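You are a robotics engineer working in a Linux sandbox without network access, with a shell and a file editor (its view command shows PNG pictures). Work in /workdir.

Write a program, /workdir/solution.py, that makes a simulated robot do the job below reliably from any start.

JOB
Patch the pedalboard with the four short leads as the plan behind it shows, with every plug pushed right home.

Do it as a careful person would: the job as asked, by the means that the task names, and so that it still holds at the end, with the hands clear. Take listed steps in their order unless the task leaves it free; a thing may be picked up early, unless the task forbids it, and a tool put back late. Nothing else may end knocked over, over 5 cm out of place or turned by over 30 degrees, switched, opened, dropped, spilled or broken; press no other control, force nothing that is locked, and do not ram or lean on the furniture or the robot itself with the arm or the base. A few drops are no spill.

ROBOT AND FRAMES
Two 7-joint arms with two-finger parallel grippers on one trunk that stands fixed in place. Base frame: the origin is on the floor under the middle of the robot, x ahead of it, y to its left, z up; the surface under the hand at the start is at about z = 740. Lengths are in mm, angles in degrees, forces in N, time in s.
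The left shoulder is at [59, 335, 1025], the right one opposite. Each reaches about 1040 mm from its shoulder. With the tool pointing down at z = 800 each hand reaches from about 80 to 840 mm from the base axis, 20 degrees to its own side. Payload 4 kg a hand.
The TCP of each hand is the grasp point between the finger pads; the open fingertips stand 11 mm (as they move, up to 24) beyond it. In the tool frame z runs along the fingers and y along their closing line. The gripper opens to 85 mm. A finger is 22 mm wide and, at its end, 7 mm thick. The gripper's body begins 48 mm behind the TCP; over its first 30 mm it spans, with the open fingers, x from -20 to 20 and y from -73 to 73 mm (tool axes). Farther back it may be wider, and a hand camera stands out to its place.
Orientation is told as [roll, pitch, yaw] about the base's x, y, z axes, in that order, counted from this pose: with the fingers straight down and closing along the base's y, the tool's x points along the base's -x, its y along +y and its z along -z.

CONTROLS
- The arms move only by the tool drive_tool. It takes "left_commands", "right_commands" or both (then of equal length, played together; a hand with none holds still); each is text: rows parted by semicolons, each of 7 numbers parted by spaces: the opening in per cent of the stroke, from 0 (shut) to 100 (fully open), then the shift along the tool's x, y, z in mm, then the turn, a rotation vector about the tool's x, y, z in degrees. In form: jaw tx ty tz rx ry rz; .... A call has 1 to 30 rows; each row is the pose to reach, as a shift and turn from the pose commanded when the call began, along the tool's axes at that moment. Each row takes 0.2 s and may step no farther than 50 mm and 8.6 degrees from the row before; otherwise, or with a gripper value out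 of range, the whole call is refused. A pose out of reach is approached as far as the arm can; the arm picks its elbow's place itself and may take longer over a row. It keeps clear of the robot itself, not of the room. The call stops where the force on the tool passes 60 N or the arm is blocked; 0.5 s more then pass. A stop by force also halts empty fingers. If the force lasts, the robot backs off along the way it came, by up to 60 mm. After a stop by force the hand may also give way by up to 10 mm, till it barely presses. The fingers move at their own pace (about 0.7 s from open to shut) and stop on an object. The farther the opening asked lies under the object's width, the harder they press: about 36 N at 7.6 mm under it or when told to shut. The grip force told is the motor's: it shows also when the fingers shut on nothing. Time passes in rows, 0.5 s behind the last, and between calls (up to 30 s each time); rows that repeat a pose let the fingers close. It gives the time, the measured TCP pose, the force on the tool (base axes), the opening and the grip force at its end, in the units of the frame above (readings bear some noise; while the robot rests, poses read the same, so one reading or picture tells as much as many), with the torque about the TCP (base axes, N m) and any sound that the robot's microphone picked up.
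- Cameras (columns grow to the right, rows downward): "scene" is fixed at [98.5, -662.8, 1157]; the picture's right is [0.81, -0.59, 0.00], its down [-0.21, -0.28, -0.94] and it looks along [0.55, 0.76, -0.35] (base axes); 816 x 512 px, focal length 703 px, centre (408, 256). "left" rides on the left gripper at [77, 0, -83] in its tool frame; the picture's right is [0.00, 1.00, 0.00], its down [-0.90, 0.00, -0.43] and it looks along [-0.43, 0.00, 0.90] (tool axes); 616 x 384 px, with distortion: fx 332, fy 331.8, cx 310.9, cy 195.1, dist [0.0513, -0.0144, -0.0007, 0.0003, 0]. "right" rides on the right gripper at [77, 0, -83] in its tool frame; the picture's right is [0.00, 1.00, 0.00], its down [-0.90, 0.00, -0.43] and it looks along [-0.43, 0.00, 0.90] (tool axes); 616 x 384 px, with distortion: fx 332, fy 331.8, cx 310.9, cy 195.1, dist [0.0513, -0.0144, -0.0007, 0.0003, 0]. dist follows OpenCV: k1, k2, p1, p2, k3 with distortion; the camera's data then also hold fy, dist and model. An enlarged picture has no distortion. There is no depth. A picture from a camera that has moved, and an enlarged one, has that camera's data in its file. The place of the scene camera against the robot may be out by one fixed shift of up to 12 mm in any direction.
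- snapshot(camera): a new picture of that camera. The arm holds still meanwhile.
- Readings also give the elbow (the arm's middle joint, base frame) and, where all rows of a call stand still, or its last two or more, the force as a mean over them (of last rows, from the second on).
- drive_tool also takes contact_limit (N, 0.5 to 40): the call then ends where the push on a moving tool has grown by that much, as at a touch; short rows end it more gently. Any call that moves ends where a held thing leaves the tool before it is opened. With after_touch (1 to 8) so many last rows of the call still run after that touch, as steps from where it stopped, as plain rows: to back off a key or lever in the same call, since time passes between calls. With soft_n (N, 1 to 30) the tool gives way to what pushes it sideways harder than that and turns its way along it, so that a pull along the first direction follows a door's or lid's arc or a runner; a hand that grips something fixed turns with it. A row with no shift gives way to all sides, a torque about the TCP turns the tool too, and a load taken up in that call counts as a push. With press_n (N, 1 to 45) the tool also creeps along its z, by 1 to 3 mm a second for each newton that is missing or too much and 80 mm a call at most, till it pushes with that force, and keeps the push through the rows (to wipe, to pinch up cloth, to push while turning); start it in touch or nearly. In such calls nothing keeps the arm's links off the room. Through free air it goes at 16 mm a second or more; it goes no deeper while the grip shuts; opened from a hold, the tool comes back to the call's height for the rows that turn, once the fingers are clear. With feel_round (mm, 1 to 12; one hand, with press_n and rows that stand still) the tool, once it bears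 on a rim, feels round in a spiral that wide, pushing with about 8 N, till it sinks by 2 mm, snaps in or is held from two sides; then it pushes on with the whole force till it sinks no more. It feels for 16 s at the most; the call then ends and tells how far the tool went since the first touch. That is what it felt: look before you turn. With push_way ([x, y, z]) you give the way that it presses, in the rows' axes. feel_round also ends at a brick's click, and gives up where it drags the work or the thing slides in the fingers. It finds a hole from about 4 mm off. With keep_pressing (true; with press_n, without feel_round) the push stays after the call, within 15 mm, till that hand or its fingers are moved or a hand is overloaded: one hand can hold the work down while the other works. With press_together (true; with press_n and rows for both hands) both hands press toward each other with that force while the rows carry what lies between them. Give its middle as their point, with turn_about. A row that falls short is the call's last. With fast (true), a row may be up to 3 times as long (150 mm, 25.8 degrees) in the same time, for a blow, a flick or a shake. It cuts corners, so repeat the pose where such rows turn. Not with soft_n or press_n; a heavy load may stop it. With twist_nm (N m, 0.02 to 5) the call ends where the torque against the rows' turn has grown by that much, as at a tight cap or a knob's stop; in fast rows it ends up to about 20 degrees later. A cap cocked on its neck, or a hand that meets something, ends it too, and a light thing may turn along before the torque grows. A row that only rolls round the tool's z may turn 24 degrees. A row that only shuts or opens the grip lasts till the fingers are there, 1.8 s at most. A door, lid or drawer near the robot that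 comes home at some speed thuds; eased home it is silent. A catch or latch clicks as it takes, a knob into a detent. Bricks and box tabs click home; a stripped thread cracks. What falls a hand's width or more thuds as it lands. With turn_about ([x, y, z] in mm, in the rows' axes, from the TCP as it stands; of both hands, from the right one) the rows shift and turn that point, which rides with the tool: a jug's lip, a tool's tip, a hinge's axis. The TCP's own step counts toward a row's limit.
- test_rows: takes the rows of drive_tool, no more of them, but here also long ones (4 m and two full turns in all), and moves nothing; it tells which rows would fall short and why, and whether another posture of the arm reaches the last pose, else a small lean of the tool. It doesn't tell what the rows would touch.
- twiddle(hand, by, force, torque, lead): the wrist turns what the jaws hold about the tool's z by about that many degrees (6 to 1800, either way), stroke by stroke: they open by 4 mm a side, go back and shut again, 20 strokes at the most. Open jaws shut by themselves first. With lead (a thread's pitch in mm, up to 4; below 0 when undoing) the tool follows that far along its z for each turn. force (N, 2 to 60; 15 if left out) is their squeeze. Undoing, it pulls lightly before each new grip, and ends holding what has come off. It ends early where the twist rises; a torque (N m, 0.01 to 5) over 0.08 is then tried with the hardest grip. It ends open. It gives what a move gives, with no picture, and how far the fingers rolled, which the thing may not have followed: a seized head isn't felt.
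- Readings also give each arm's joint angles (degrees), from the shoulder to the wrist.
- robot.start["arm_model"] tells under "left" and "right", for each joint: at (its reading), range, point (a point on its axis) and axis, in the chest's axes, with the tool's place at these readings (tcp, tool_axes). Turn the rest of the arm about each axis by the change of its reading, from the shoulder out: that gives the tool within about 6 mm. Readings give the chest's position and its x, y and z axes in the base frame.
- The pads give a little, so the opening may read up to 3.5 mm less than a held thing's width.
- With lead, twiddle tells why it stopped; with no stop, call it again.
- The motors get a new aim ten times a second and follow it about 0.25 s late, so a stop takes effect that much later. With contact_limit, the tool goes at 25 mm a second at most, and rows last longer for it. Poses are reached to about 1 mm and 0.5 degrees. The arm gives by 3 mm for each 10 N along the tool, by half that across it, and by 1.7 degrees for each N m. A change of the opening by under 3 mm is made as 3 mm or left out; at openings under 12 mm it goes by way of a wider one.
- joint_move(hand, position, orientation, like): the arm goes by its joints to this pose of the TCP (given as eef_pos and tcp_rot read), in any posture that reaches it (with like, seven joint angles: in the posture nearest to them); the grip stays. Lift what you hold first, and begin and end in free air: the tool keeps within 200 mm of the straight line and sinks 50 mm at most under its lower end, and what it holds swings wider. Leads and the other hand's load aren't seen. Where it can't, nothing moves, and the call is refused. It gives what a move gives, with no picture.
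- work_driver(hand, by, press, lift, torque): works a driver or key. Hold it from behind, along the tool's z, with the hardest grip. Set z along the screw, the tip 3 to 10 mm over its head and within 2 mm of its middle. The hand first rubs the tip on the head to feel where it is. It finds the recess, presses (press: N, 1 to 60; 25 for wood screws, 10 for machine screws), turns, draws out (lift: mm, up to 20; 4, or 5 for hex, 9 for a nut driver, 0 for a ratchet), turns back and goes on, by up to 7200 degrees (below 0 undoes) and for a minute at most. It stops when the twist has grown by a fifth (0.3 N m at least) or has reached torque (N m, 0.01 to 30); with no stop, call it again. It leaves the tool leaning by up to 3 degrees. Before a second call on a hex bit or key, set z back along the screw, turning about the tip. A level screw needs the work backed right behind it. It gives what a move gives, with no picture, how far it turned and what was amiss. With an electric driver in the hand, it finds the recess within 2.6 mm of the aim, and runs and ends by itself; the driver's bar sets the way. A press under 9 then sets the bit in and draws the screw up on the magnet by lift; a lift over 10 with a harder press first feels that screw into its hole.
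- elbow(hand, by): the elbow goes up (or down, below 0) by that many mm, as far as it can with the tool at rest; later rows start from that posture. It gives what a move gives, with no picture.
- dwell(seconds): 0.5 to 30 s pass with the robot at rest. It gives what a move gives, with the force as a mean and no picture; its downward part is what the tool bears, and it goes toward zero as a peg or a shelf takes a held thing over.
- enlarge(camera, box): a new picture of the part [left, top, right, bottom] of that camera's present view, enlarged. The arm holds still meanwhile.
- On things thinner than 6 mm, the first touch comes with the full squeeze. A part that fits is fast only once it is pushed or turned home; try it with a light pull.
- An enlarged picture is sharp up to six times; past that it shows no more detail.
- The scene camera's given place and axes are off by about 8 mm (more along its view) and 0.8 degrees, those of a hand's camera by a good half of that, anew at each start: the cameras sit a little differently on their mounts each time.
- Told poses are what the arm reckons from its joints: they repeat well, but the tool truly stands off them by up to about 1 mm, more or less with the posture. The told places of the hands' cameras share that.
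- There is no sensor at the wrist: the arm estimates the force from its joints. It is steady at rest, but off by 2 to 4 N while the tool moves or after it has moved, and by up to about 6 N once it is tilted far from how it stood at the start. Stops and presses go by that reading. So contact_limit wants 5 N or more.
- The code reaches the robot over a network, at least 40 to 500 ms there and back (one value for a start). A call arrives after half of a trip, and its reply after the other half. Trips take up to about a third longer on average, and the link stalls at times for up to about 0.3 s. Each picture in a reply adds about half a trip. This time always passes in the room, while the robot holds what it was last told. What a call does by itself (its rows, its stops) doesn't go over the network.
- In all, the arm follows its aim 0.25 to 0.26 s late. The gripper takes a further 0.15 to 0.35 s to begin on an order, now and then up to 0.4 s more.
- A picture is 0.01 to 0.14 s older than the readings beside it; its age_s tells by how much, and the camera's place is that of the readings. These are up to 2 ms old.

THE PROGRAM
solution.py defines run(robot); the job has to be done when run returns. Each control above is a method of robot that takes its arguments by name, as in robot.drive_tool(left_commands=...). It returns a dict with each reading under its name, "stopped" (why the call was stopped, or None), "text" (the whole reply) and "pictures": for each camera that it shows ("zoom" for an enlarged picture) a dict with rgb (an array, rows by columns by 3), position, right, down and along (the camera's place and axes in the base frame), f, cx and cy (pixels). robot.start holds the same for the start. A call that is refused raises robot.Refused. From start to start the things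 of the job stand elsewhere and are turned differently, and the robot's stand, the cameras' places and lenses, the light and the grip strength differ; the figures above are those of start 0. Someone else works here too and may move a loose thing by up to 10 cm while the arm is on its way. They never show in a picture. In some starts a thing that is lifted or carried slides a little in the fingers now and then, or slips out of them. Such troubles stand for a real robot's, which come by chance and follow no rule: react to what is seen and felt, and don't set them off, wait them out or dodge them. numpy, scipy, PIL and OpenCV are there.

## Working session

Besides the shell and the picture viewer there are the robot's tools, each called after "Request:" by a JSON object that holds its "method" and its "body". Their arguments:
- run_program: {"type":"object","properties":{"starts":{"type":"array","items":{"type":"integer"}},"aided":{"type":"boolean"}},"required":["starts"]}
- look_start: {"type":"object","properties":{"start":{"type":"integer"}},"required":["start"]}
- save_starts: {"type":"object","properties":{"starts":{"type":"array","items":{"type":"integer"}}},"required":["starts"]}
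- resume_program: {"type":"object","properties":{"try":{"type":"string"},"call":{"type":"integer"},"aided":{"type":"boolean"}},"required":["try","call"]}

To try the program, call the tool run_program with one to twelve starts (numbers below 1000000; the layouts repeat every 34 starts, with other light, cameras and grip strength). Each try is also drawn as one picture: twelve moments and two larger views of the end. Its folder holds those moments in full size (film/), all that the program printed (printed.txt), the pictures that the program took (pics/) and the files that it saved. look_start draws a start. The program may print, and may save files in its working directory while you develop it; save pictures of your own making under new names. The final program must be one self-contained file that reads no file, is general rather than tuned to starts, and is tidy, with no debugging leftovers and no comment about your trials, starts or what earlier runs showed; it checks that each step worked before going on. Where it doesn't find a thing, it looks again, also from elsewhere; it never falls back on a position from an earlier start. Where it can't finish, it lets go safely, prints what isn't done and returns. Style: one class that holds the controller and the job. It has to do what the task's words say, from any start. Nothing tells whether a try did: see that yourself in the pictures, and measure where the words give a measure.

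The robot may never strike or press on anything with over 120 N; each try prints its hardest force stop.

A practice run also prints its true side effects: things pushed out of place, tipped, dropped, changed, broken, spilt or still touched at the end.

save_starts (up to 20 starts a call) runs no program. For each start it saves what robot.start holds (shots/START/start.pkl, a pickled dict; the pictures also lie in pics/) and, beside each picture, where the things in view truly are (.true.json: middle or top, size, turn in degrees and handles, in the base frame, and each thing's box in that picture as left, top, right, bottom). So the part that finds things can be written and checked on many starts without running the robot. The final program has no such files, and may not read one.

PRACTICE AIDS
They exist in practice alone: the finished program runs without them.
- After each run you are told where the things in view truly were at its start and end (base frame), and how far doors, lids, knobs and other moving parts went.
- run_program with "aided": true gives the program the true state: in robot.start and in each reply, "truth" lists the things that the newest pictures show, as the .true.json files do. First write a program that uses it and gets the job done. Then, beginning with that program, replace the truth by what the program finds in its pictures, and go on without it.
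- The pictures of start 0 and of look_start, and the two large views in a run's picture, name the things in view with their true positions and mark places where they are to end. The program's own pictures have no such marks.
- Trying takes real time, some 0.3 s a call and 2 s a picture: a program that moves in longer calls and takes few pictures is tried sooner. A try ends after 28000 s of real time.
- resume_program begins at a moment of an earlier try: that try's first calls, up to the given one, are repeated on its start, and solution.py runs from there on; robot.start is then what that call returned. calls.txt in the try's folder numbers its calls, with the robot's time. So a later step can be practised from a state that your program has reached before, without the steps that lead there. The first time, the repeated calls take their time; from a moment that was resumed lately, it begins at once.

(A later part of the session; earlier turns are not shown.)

Request:
{"method": "run_program", "body": {"starts": [63,64,65,66,67,68,69,70,71,72,73,74], "aided": false}}

```text
start 63: the program ran to its end; ended at 742 s after 423 calls; force stops 0; side effects: none; picture: runs/025_start63/film.png
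truly, at the start (base frame, mm): red patch lead middle [494.0, -68.0, 743.0]; red jack plug middle [485.0, 139.0, 747.0], turned 162.0 degrees; red jack plug middle [504.0, -275.0, 747.0], turned 172.0 degrees; yellow patch lead middle [539.0, -89.0, 743.0]; yellow jack plug middle [530.0, 118.0, 747.0], turned 177.0 degrees; yellow jack plug middle [548.0, -296.0, 747.0], turned 6.0 degrees; green patch lead middle [593.0, -80.0, 743.0]; green jack plug middle [590.0, 127.0, 747.0], turned 164.0 degrees; green jack plug middle [595.0, -287.0, 747.0], turned 19.0 degrees; purple patch lead middle [635.0, -67.0, 743.0]; purple jack plug middle [628.0, 140.0, 747.0], turned 176.0 degrees; purple jack plug middle [642.0, -273.0, 747.0], turned 5.0 degrees; red scrap tray middle [548.0, 270.0, 756.0], turned -90.0 degrees; green blade switch middle [483.0, -395.0, 763.0], turned -90.0 degrees; blue shielding can middle [525.0, 465.0, 841.0], turned -90.0 degrees; cream switch tip middle [458.0, -460.0, 748.0], turned -90.0 degrees
truly, at the end (base frame, mm): red patch lead middle [564.0, 3.0, 770.0]; red jack plug middle [665.0, 112.0, 781.0], turned -86.0 degrees; red jack plug middle [663.0, -116.0, 781.0], turned -92.0 degrees; yellow patch lead middle [553.0, -152.0, 765.0]; yellow jack plug middle [663.0, -67.0, 781.0], turned -89.0 degrees; yellow jack plug middle [662.0, -230.0, 781.0], turned -93.0 degrees; green patch lead middle [556.0, -86.0, 763.0]; green jack plug middle [664.0, -1.0, 781.0], turned -89.0 degrees; green jack plug middle [662.0, -181.0, 781.0], turned -93.0 degrees; purple patch lead middle [552.0, 101.0, 762.0]; purple jack plug middle [665.0, 161.0, 781.0], turned -87.0 degrees; purple jack plug middle [664.0, 46.0, 781.0], turned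 -91.0 degrees; red scrap tray middle [548.0, 270.0, 756.0], turned -90.0 degrees; green blade switch middle [483.0, -395.0, 763.0], turned -90.0 degrees; cream switch tip middle [458.0, -460.0, 748.0], turned -90.0 degrees; blue shielding can middle [525.0, 465.0, 841.0], turned -90.0 degrees

start 64: the program ran to its end; ended at 634 s after 395 calls; force stops 0; side effects: none; picture: runs/025_start64/film.png
truly, at the start (base frame, mm): red patch lead middle [473.0, -13.0, 743.0]; red jack plug middle [450.0, 192.0, 747.0], turned 166.0 degrees; red jack plug middle [497.0, -219.0, 747.0], turned 176.0 degrees; yellow patch lead middle [524.0, -67.0, 743.0]; yellow jack plug middle [513.0, 139.0, 747.0], turned 177.0 degrees; yellow jack plug middle [535.0, -274.0, 747.0], turned 6.0 degrees; green patch lead middle [564.0, -76.0, 743.0]; green jack plug middle [558.0, 131.0, 747.0], turned 165.0 degrees; green jack plug middle [570.0, -283.0, 747.0], turned 20.0 degrees; purple patch lead middle [623.0, -40.0, 743.0]; purple jack plug middle [621.0, 167.0, 747.0], turned 175.0 degrees; purple jack plug middle [624.0, -247.0, 747.0], turned 4.0 degrees; green blade switch middle [483.0, -395.0, 763.0], turned -90.0 degrees; red scrap tray middle [548.0, 270.0, 756.0], turned -90.0 degrees; cream switch tip middle [458.0, -460.0, 748.0], turned -90.0 degrees; blue shielding can middle [525.0, 465.0, 841.0], turned -90.0 degrees
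truly, at the end (base frame, mm): red patch lead middle [565.0, -10.0, 770.0]; red jack plug middle [662.0, 103.0, 781.0], turned -86.0 degrees; red jack plug middle [668.0, -125.0, 781.0], turned -90.0 degrees; yellow patch lead middle [559.0, -165.0, 764.0]; yellow jack plug middle [667.0, -77.0, 781.0], turned -88.0 degrees; yellow jack plug middle [671.0, -239.0, 781.0], turned -94.0 degrees; green patch lead middle [561.0, -99.0, 761.0]; green jack plug middle [665.0, -11.0, 781.0], turned -88.0 degrees; green jack plug middle [669.0, -191.0, 781.0], turned -91.0 degrees; purple patch lead middle [549.0, 88.0, 762.0]; purple jack plug middle [661.0, 151.0, 781.0], turned -87.0 degrees; purple jack plug middle [664.0, 37.0, 781.0], turned -89.0 degrees; green blade switch middle [483.0, -395.0, 763.0], turned -90.0 degrees; red scrap tray middle [548.0, 270.0, 756.0], turned -90.0 degrees; cream switch tip middle [458.0, -460.0, 748.0], turned -90.0 degrees

start 65: the program ran to its end; ended at 681 s after 395 calls; force stops 0; side effects: none; picture: runs/025_start65/film.png
truly, at the start (base frame, mm): red patch lead middle [458.0, 17.0, 743.0]; red jack plug middle [492.0, 220.0, 747.0], turned 150.0 degrees; red jack plug middle [423.0, -188.0, 747.0], turned 159.0 degrees; yellow patch lead middle [540.0, -29.0, 743.0]; yellow jack plug middle [539.0, 178.0, 747.0], turned 174.0 degrees; yellow jack plug middle [540.0, -236.0, 747.0], turned 3.0 degrees; green patch lead middle [582.0, -5.0, 743.0]; green jack plug middle [589.0, 202.0, 747.0], turned 162.0 degrees; green jack plug middle [575.0, -212.0, 747.0], turned 16.0 degrees; purple patch lead middle [625.0, 7.0, 743.0]; purple jack plug middle [625.0, 214.0, 747.0], turned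 174.0 degrees; purple jack plug middle [626.0, -200.0, 747.0], turned 3.0 degrees; red scrap tray middle [548.0, 320.0, 756.0], turned -90.0 degrees; blue shielding can middle [525.0, 515.0, 841.0], turned -90.0 degrees; green blade switch middle [483.0, -345.0, 763.0], turned -90.0 degrees; cream switch tip middle [458.0, -410.0, 748.0], turned -90.0 degrees
truly, at the end (base frame, mm): red patch lead middle [568.0, 43.0, 770.0]; red jack plug middle [676.0, 145.0, 781.0], turned -92.0 degrees; red jack plug middle [658.0, -83.0, 781.0], turned -95.0 degrees; yellow patch lead middle [546.0, -112.0, 765.0]; yellow jack plug middle [662.0, -35.0, 781.0], turned -93.0 degrees; yellow jack plug middle [650.0, -196.0, 781.0], turned -99.0 degrees; green patch lead middle [554.0, -47.0, 762.0]; green jack plug middle [667.0, 31.0, 781.0], turned -94.0 degrees; green jack plug middle [653.0, -149.0, 781.0], turned -96.0 degrees; purple patch lead middle [562.0, 140.0, 762.0]; purple jack plug middle [679.0, 192.0, 781.0], turned -92.0 degrees; purple jack plug middle [671.0, 79.0, 781.0], turned -95.0 degrees; red scrap tray middle [548.0, 320.0, 756.0], turned -90.0 degrees; green blade switch middle [483.0, -345.0, 763.0], turned -90.0 degrees; cream switch tip middle [458.0, -410.0, 748.0], turned -90.0 degrees; blue shielding can middle [525.0, 515.0, 841.0], turned -90.0 degrees

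start 66: the program ran to its end; ended at 684 s after 401 calls; force stops 0; side effects: none; picture: runs/025_start66/film.png
truly, at the start (base frame, mm): red patch lead middle [464.0, 54.0, 743.0]; red jack plug middle [438.0, 259.0, 747.0], turned 167.0 degrees; red jack plug middle [491.0, -152.0, 747.0], turned 176.0 degrees; yellow patch lead middle [536.0, 53.0, 743.0]; yellow jack plug middle [544.0, 259.0, 747.0], turned 172.0 degrees; yellow jack plug middle [527.0, -154.0, 747.0], turned 1.0 degrees; green patch lead middle [580.0, 54.0, 743.0]; green jack plug middle [580.0, 261.0, 747.0], turned 161.0 degrees; green jack plug middle [580.0, -153.0, 747.0], turned 23.0 degrees; purple patch lead middle [615.0, 63.0, 743.0]; purple jack plug middle [620.0, 270.0, 747.0], turned 174.0 degrees; purple jack plug middle [611.0, -144.0, 747.0], turned 2.0 degrees; green blade switch middle [483.0, -295.0, 763.0], turned -90.0 degrees; cream switch tip middle [458.0, -360.0, 748.0], turned -90.0 degrees; red scrap tray middle [548.0, 370.0, 756.0], turned -90.0 degrees; red pickguard middle [622.0, -368.0, 763.0], turned -90.0 degrees
truly, at the end (base frame, mm): red patch lead middle [569.0, 76.0, 770.0]; red jack plug middle [676.0, 178.0, 781.0], turned -90.0 degrees; red jack plug middle [660.0, -49.0, 781.0], turned -95.0 degrees; yellow patch lead middle [548.0, -79.0, 765.0]; yellow jack plug middle [664.0, -1.0, 781.0], turned -93.0 degrees; yellow jack plug middle [652.0, -163.0, 781.0], turned -96.0 degrees; green patch lead middle [556.0, -13.0, 763.0]; green jack plug middle [668.0, 65.0, 781.0], turned -93.0 degrees; green jack plug middle [656.0, -115.0, 781.0], turned -96.0 degrees; purple patch lead middle [563.0, 174.0,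 762.0]; purple jack plug middle [680.0, 226.0, 781.0], turned -88.0 degrees; purple jack plug middle [672.0, 112.0, 781.0], turned -95.0 degrees; green blade switch middle [483.0, -295.0, 763.0], turned -90.0 degrees; red scrap tray middle [548.0, 370.0, 756.0], turned -90.0 degrees; cream switch tip middle [458.0, -360.0, 748.0], turned -90.0 degrees

start 67: the program ran to its end; ended at 764 s after 395 calls; force stops 0; side effects: none; picture: runs/025_start67/film.png
truly, at the start (base frame, mm): red patch lead middle [523.0, 82.0, 743.0]; red jack plug middle [512.0, 288.0, 747.0], turned 163.0 degrees; red jack plug middle [534.0, -125.0, 747.0], turned 172.0 degrees; yellow patch lead middle [597.0, 69.0, 743.0]; yellow jack plug middle [598.0, 276.0, 747.0], turned 175.0 degrees; yellow jack plug middle [596.0, -138.0, 747.0], turned 3.0 degrees; green patch lead middle [631.0, 77.0, 743.0]; green jack plug middle [634.0, 284.0, 747.0], turned 160.0 degrees; green jack plug middle [628.0, -130.0, 747.0], turned 22.0 degrees; purple patch lead middle [676.0, 96.0, 743.0]; purple jack plug middle [679.0, 303.0, 747.0], turned 173.0 degrees; purple jack plug middle [673.0, -111.0, 747.0], turned 2.0 degrees; red scrap tray middle [598.0, 420.0, 756.0], turned -90.0 degrees; green blade switch middle [533.0, -245.0, 763.0], turned -90.0 degrees; cream switch tip middle [508.0, -310.0, 748.0], turned -90.0 degrees; blue shielding can middle [575.0, 615.0, 841.0], turned -90.0 degrees
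truly, at the end (base frame, mm): red patch lead middle [603.0, 121.0, 770.0]; red jack plug middle [704.0, 230.0, 781.0], turned -88.0 degrees; red jack plug middle [702.0, 2.0, 781.0], turned -92.0 degrees; yellow patch lead middle [592.0, -35.0, 766.0]; yellow jack plug middle [703.0, 50.0, 781.0], turned -90.0 degrees; yellow jack plug middle [701.0, -112.0, 781.0], turned -96.0 degrees; green patch lead middle [596.0, 31.0, 763.0]; green jack plug middle [703.0, 116.0, 781.0], turned -90.0 degrees; green jack plug middle [702.0, -64.0, 781.0], turned -92.0 degrees; purple patch lead middle [591.0, 219.0, 762.0]; purple jack plug middle [705.0, 278.0, 781.0], turned -88.0 degrees; purple jack plug middle [704.0, 164.0, 781.0], turned -91.0 degrees; green blade switch middle [533.0, -245.0, 763.0], turned -90.0 degrees; red scrap tray middle [598.0, 420.0, 756.0], turned -90.0 degrees; cream switch tip middle [508.0, -310.0, 748.0], turned -90.0 degrees

start 68: the program ran to its end; ended at 710 s after 394 calls; force stops 0; side effects: none; picture: runs/025_start68/film.png
truly, at the start (base frame, mm): red patch lead middle [460.0, 33.0, 743.0]; red jack plug middle [454.0, 240.0, 747.0], turned 162.0 degrees; red jack plug middle [467.0, -174.0, 747.0], turned 171.0 degrees; yellow patch lead middle [509.0, -8.0, 743.0]; yellow jack plug middle [502.0, 199.0, 747.0], turned 176.0 degrees; yellow jack plug middle [516.0, -214.0, 747.0], turned 5.0 degrees; green patch lead middle [572.0, -15.0, 743.0]; green jack plug middle [559.0, 191.0, 747.0], turned 167.0 degrees; green jack plug middle [584.0, -222.0, 747.0], turned 22.0 degrees; purple patch lead middle [615.0, -39.0, 743.0]; purple jack plug middle [603.0, 168.0, 747.0], turned 178.0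 degrees; purple jack plug middle [627.0, -245.0, 747.0], turned 7.0 degrees; red scrap tray middle [548.0, 320.0, 756.0], turned -90.0 degrees; green blade switch middle [483.0, -345.0, 763.0], turned -90.0 degrees; blue shielding can middle [525.0, 515.0, 841.0], turned -90.0 degrees; cream switch tip middle [458.0, -410.0, 748.0], turned -90.0 degrees
truly, at the end (base frame, mm): red patch lead middle [567.0, 60.0, 770.0]; red jack plug middle [667.0, 170.0, 781.0], turned -85.0 degrees; red jack plug middle [666.0, -58.0, 781.0], turned -91.0 degrees; yellow patch lead middle [556.0, -96.0, 765.0]; yellow jack plug middle [666.0, -10.0, 781.0], turned -89.0 degrees; yellow jack plug middle [665.0, -172.0, 781.0], turned -96.0 degrees; green patch lead middle [559.0, -29.0, 762.0]; green jack plug middle [667.0, 56.0, 781.0], turned -89.0 degrees; green jack plug middle [666.0, -124.0, 781.0], turned -92.0 degrees; purple patch lead middle [554.0, 158.0, 762.0]; purple jack plug middle [667.0, 218.0, 781.0], turned -85.0 degrees; purple jack plug middle [667.0, 104.0, 781.0], turned -91.0 degrees; red scrap tray middle [548.0, 320.0, 756.0], turned -90.0 degrees; green blade switch middle [483.0, -345.0, 763.0], turned -90.0 degrees; blue shielding can middle [525.0, 515.0, 841.0], turned -90.0 degrees; cream switch tip middle [458.0, -410.0, 748.0], turned -90.0 degrees

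start 69: the program ran to its end; ended at 611 s after 392 calls; force stops 0; side effects: none; picture: runs/025_start69/film.png
truly, at the start (base frame, mm): red patch lead middle [478.0, -30.0, 743.0]; red jack plug middle [466.0, 177.0, 747.0], turned 163.0 degrees; red jack plug middle [490.0, -237.0, 747.0], turned 172.0 degrees; yellow patch lead middle [540.0, 5.0, 743.0]; yellow jack plug middle [548.0, 212.0, 747.0], turned 172.0 degrees; yellow jack plug middle [532.0, -202.0, 747.0], turned 1.0 degrees; green patch lead middle [581.0, -16.0, 743.0]; green jack plug middle [581.0, 191.0, 747.0], turned 163.0 degrees; green jack plug middle [581.0, -223.0, 747.0], turned 21.0 degrees; purple patch lead middle [615.0, -11.0, 743.0]; purple jack plug middle [618.0, 196.0, 747.0], turned 174.0 degrees; purple jack plug middle [613.0, -218.0, 747.0], turned 3.0 degrees; green blade switch middle [483.0, -345.0, 763.0], turned -90.0 degrees; cream switch tip middle [458.0, -410.0, 748.0], turned -90.0 degrees; red pickguard middle [622.0, -418.0, 763.0], turned -90.0 degrees; pickguard rest middle [641.0, -403.0, 751.0], turned -90.0 degrees
truly, at the end (base frame, mm): red patch lead middle [565.0, 50.0, 770.0]; red jack plug middle [663.0, 161.0, 781.0], turned -87.0 degrees; red jack plug middle [666.0, -67.0, 781.0], turned -91.0 degrees; yellow patch lead middle [557.0, -106.0, 764.0]; yellow jack plug middle [665.0, -18.0, 781.0], turned -88.0 degrees; yellow jack plug middle [667.0, -181.0, 781.0], turned -92.0 degrees; green patch lead middle [559.0, -39.0, 761.0]; green jack plug middle [664.0, 47.0, 781.0], turned -88.0 degrees; green jack plug middle [667.0, -132.0, 781.0], turned -92.0 degrees; purple patch lead middle [550.0, 147.0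, 762.0]; purple jack plug middle [662.0, 210.0, 781.0], turned -87.0 degrees; purple jack plug middle [664.0, 95.0, 781.0], turned -90.0 degrees; green blade switch middle [483.0, -345.0, 763.0], turned -90.0 degrees; red scrap tray middle [548.0, 320.0, 756.0], turned -90.0 degrees; cream switch tip middle [458.0, -410.0, 748.0], turned -90.0 degrees; blue shielding can middle [525.0, 515.0, 841.0], turned -90.0 degrees

start 70: the program ran to its end; ended at 644 s after 399 calls; force stops 0; side effects: none; picture: runs/025_start70/film.png
truly, at the start (base frame, mm): red patch lead middle [501.0, 23.0, 743.0]; red jack plug middle [509.0, 230.0, 747.0], turned 158.0 degrees; red jack plug middle [494.0, -184.0, 747.0], turned 167.0 degrees; yellow patch lead middle [563.0, 9.0, 743.0]; yellow jack plug middle [563.0, 216.0, 747.0], turned 174.0 degrees; yellow jack plug middle [562.0, -198.0, 747.0], turned 3.0 degrees; green patch lead middle [621.0, -8.0, 743.0]; green jack plug middle [620.0, 199.0, 747.0], turned 164.0 degrees; green jack plug middle [622.0, -215.0, 747.0], turned 18.0 degrees; purple patch lead middle [669.0, -8.0, 743.0]; purple jack plug middle [671.0, 199.0, 747.0], turned 174.0 degrees; purple jack plug middle [667.0, -215.0, 747.0], turned 3.0 degrees; green blade switch middle [533.0, -345.0, 763.0], turned -90.0 degrees; red scrap tray middle [598.0, 320.0, 756.0], turned -90.0 degrees; cream switch tip middle [508.0, -410.0, 748.0], turned -90.0 degrees; blue shielding can middle [575.0, 515.0, 841.0], turned -90.0 degrees
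truly, at the end (base frame, mm): red patch lead middle [605.0, 71.0, 770.0]; red jack plug middle [704.0, 181.0, 781.0], turned -87.0 degrees; red jack plug middle [705.0, -47.0, 781.0], turned -91.0 degrees; yellow patch lead middle [595.0, -85.0, 765.0]; yellow jack plug middle [705.0, 1.0, 781.0], turned -89.0 degrees; yellow jack plug middle [706.0, -161.0, 781.0], turned -92.0 degrees; green patch lead middle [598.0, -19.0, 762.0]; green jack plug middle [705.0, 67.0, 781.0], turned -89.0 degrees; green jack plug middle [705.0, -113.0, 781.0], turned -92.0 degrees; purple patch lead middle [591.0, 168.0, 762.0]; purple jack plug middle [704.0, 229.0, 781.0], turned -88.0 degrees; purple jack plug middle [704.0, 115.0, 781.0], turned -90.0 degrees; red scrap tray middle [598.0, 320.0, 756.0], turned -90.0 degrees; green blade switch middle [533.0, -345.0, 763.0], turned -90.0 degrees; blue shielding can middle [575.0, 515.0, 841.0], turned -90.0 degrees; cream switch tip middle [508.0, -410.0, 748.0], turned -90.0 degrees

start 71: the program ran to its end; ended at 685 s after 395 calls; force stops 0; side effects: none; picture: runs/025_start71/film.png
truly, at the start (base frame, mm): red patch lead middle [455.0, 81.0, 743.0]; red jack plug middle [454.0, 288.0, 747.0], turned 160.0 degrees; red jack plug middle [457.0, -126.0, 747.0], turned 169.0 degrees; yellow patch lead middle [526.0, 20.0, 743.0]; yellow jack plug middle [535.0, 227.0, 747.0], turned 172.0 degrees; yellow jack plug middle [516.0, -186.0, 747.0], turned 1.0 degrees; green patch lead middle [590.0, 30.0, 743.0]; green jack plug middle [591.0, 236.0, 747.0], turned 163.0 degrees; green jack plug middle [589.0, -178.0, 747.0], turned 18.0 degrees; purple patch lead middle [631.0, 38.0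, 743.0]; purple jack plug middle [632.0, 245.0, 747.0], turned 174.0 degrees; purple jack plug middle [630.0, -169.0, 747.0], turned 3.0 degrees; green blade switch middle [483.0, -295.0, 763.0], turned -90.0 degrees; cream switch tip middle [458.0, -360.0, 748.0], turned -90.0 degrees; red pickguard middle [622.0, -368.0, 763.0], turned -90.0 degrees; pickguard rest middle [640.0, -354.0, 751.0], turned -90.0 degrees
truly, at the end (base frame, mm): red patch lead middle [555.0, 117.0, 770.0]; red jack plug middle [654.0, 227.0, 781.0], turned -85.0 degrees; red jack plug middle [656.0, 0.0, 781.0], turned -91.0 degrees; yellow patch lead middle [546.0, -39.0, 765.0]; yellow jack plug middle [655.0, 47.0, 781.0], turned -89.0 degrees; yellow jack plug middle [657.0, -115.0, 781.0], turned -92.0 degrees; green patch lead middle [549.0, 27.0, 763.0]; green jack plug middle [655.0, 113.0, 781.0], turned -88.0 degrees; green jack plug middle [656.0, -67.0, 781.0], turned -92.0 degrees; purple patch lead middle [541.0, 214.0, 762.0]; purple jack plug middle [653.0, 275.0, 781.0], turned -84.0 degrees; purple jack plug middle [654.0, 161.0, 781.0], turned -90.0 degrees; red scrap tray middle [548.0, 370.0, 756.0], turned -90.0 degrees; green blade switch middle [483.0, -295.0, 763.0], turned -90.0 degrees; blue shielding can middle [525.0, 565.0, 841.0], turned -90.0 degrees; cream switch tip middle [458.0, -360.0, 748.0], turned -90.0 degrees

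start 72: the program ran to its end; ended at 684 s after 393 calls; force stops 0; side effects: none; picture: runs/025_start72/film.png
truly, at the start (base frame, mm): red patch lead middle [508.0, -11.0, 743.0]; red jack plug middle [502.0, 195.0, 747.0], turned 162.0 degrees; red jack plug middle [515.0, -218.0, 747.0], turned 171.0 degrees; yellow patch lead middle [583.0, -17.0, 743.0]; yellow jack plug middle [570.0, 189.0, 747.0], turned 178.0 degrees; yellow jack plug middle [597.0, -224.0, 747.0], turned 7.0 degrees; green patch lead middle [631.0, -30.0, 743.0]; green jack plug middle [619.0, 176.0, 747.0], turned 167.0 degrees; green jack plug middle [643.0, -237.0, 747.0], turned 21.0 degrees; purple patch lead middle [675.0, -6.0, 743.0]; purple jack plug middle [675.0, 201.0, 747.0], turned 174.0 degrees; purple jack plug middle [675.0, -213.0, 747.0], turned 3.0 degrees; green blade switch middle [533.0, -345.0, 763.0], turned -90.0 degrees; cream switch tip middle [508.0, -410.0, 748.0], turned -90.0 degrees; red pickguard middle [672.0, -418.0, 763.0], turned -90.0 degrees; pickguard rest middle [691.0, -403.0, 751.0], turned -90.0 degrees
truly, at the end (base frame, mm): red patch lead middle [609.0, 67.0, 770.0]; red jack plug middle [705.0, 182.0, 781.0], turned -84.0 degrees; red jack plug middle [714.0, -46.0, 781.0], turned -89.0 degrees; yellow patch lead middle [606.0, -88.0, 765.0]; yellow jack plug middle [712.0, 2.0, 781.0], turned -87.0 degrees; yellow jack plug middle [719.0, -160.0, 781.0], turned -94.0 degrees; green patch lead middle [606.0, -22.0, 762.0]; green jack plug middle [709.0, 68.0, 781.0], turned -87.0 degrees; green jack plug middle [717.0, -112.0, 781.0], turned -90.0 degrees; purple patch lead middle [592.0, 165.0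, 762.0]; purple jack plug middle [703.0, 230.0, 781.0], turned -83.0 degrees; purple jack plug middle [707.0, 116.0, 781.0], turned -88.0 degrees; red scrap tray middle [598.0, 320.0, 756.0], turned -90.0 degrees; green blade switch middle [533.0, -345.0, 763.0], turned -90.0 degrees; cream switch tip middle [508.0, -410.0, 748.0], turned -90.0 degrees; blue shielding can middle [575.0, 515.0, 841.0], turned -90.0 degrees

start 73: the program ran to its end; ended at 706 s after 399 calls; force stops 0; side effects: none; picture: runs/025_start73/film.png
truly, at the start (base frame, mm): red patch lead middle [501.0, -116.0, 743.0]; red jack plug middle [496.0, 90.0, 747.0], turned 161.0 degrees; red jack plug middle [506.0, -323.0, 747.0], turned 170.0 degrees; yellow patch lead middle [565.0, -103.0, 743.0]; yellow jack plug middle [555.0, 103.0, 747.0], turned 177.0 degrees; yellow jack plug middle [574.0, -310.0, 747.0], turned 6.0 degrees; green patch lead middle [610.0, -95.0, 743.0]; green jack plug middle [607.0, 111.0, 747.0], turned 164.0 degrees; green jack plug middle [614.0, -302.0, 747.0], turned 19.0 degrees; purple patch lead middle [663.0, -118.0, 743.0]; purple jack plug middle [678.0, 88.0, 747.0], turned 170.0 degrees; purple jack plug middle [648.0, -325.0, 747.0], turned -1.0 degrees; green blade switch middle [533.0, -445.0, 763.0], turned -90.0 degrees; cream switch tip middle [508.0, -510.0, 748.0], turned -90.0 degrees; red pickguard middle [672.0, -518.0, 763.0], turned -90.0 degrees; red scrap tray middle [598.0, 220.0, 756.0], turned -90.0 degrees
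truly, at the end (base frame, mm): red patch lead middle [610.0, -70.0, 770.0]; red jack plug middle [714.0, 36.0, 781.0], turned -89.0 degrees; red jack plug middle [705.0, -192.0, 781.0], turned -92.0 degrees; yellow patch lead middle [593.0, -225.0, 764.0]; yellow jack plug middle [707.0, -144.0, 781.0], turned -92.0 degrees; yellow jack plug middle [700.0, -306.0, 781.0], turned -95.0 degrees; green patch lead middle [599.0, -159.0, 762.0]; green jack plug middle [710.0, -78.0, 781.0], turned -91.0 degrees; green jack plug middle [702.0, -258.0, 781.0], turned -95.0 degrees; purple patch lead middle [601.0, 28.0, 762.0]; purple jack plug middle [716.0, 84.0, 781.0], turned -91.0 degrees; purple jack plug middle [712.0, -30.0, 781.0], turned -93.0 degrees; green blade switch middle [533.0, -445.0, 763.0], turned -90.0 degrees; red scrap tray middle [598.0, 220.0, 756.0], turned -90.0 degrees; cream switch tip middle [508.0, -510.0, 748.0], turned -90.0 degrees

start 74: the program ran to its end; ended at 709 s after 395 calls; force stops 0; side effects: none; picture: runs/025_start74/film.png
truly, at the start (base frame, mm): red patch lead middle [486.0, 16.0, 743.0]; red jack plug middle [487.0, 223.0, 747.0], turned 160.0 degrees; red jack plug middle [486.0, -191.0, 747.0], turned 169.0 degrees; yellow patch lead middle [533.0, -7.0, 743.0]; yellow jack plug middle [526.0, 200.0, 747.0], turned 177.0 degrees; yellow jack plug middle [539.0, -214.0, 747.0], turned 5.0 degrees; green patch lead middle [569.0, -24.0, 743.0]; green jack plug middle [560.0, 183.0, 747.0], turned 163.0 degrees; green jack plug middle [579.0, -231.0, 747.0], turned 25.0 degrees; purple patch lead middle [636.0, 36.0, 743.0]; purple jack plug middle [637.0, 243.0, 747.0], turned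 174.0 degrees; purple jack plug middle [635.0, -171.0, 747.0], turned 3.0 degrees; green blade switch middle [483.0, -345.0, 763.0], turned -90.0 degrees; cream switch tip middle [458.0, -410.0, 748.0], turned -90.0 degrees; red scrap tray middle [548.0, 320.0, 756.0], turned -90.0 degrees; red pickguard middle [622.0, -418.0, 763.0], turned -90.0 degrees
truly, at the end (base frame, mm): red patch lead middle [560.0, 33.0, 770.0]; red jack plug middle [662.0, 141.0, 781.0], turned -88.0 degrees; red jack plug middle [658.0, -87.0, 781.0], turned -92.0 degrees; yellow patch lead middle [547.0, -122.0, 765.0]; yellow jack plug middle [659.0, -38.0, 781.0], turned -90.0 degrees; yellow jack plug middle [656.0, -201.0, 781.0], turned -93.0 degrees; green patch lead middle [552.0, -56.0, 763.0]; green jack plug middle [660.0, 27.0, 781.0], turned -90.0 degrees; green jack plug middle [657.0, -152.0, 781.0], turned -94.0 degrees; purple patch lead middle [549.0, 131.0, 762.0]; purple jack plug middle [663.0, 190.0, 781.0], turned -86.0 degrees; purple jack plug middle [661.0, 75.0, 781.0], turned -92.0 degrees; green blade switch middle [483.0, -345.0, 763.0], turned -90.0 degrees; red scrap tray middle [543.0, 321.0, 756.0], turned -92.0 degrees; cream switch tip middle [458.0, -410.0, 748.0], turned -90.0 degrees
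```

```bash
cd /workdir && for s in 63 64 65 66 67 68 69 70 71 72 73 74; do echo "$s: $(wc -c < runs/025_start$s/printed.txt) bytes printed"; done; ls runs/025_start74
```

```text
63: 0 bytes printed
64: 0 bytes printed
65: 0 bytes printed
66: 0 bytes printed
67: 0 bytes printed
68: 0 bytes printed
69: 0 bytes printed
70: 0 bytes printed
71: 0 bytes printed
72: 0 bytes printed
73: 0 bytes printed
74: 0 bytes printed
calls.txt
film
film.png
pics
printed.txt
solution.py
```

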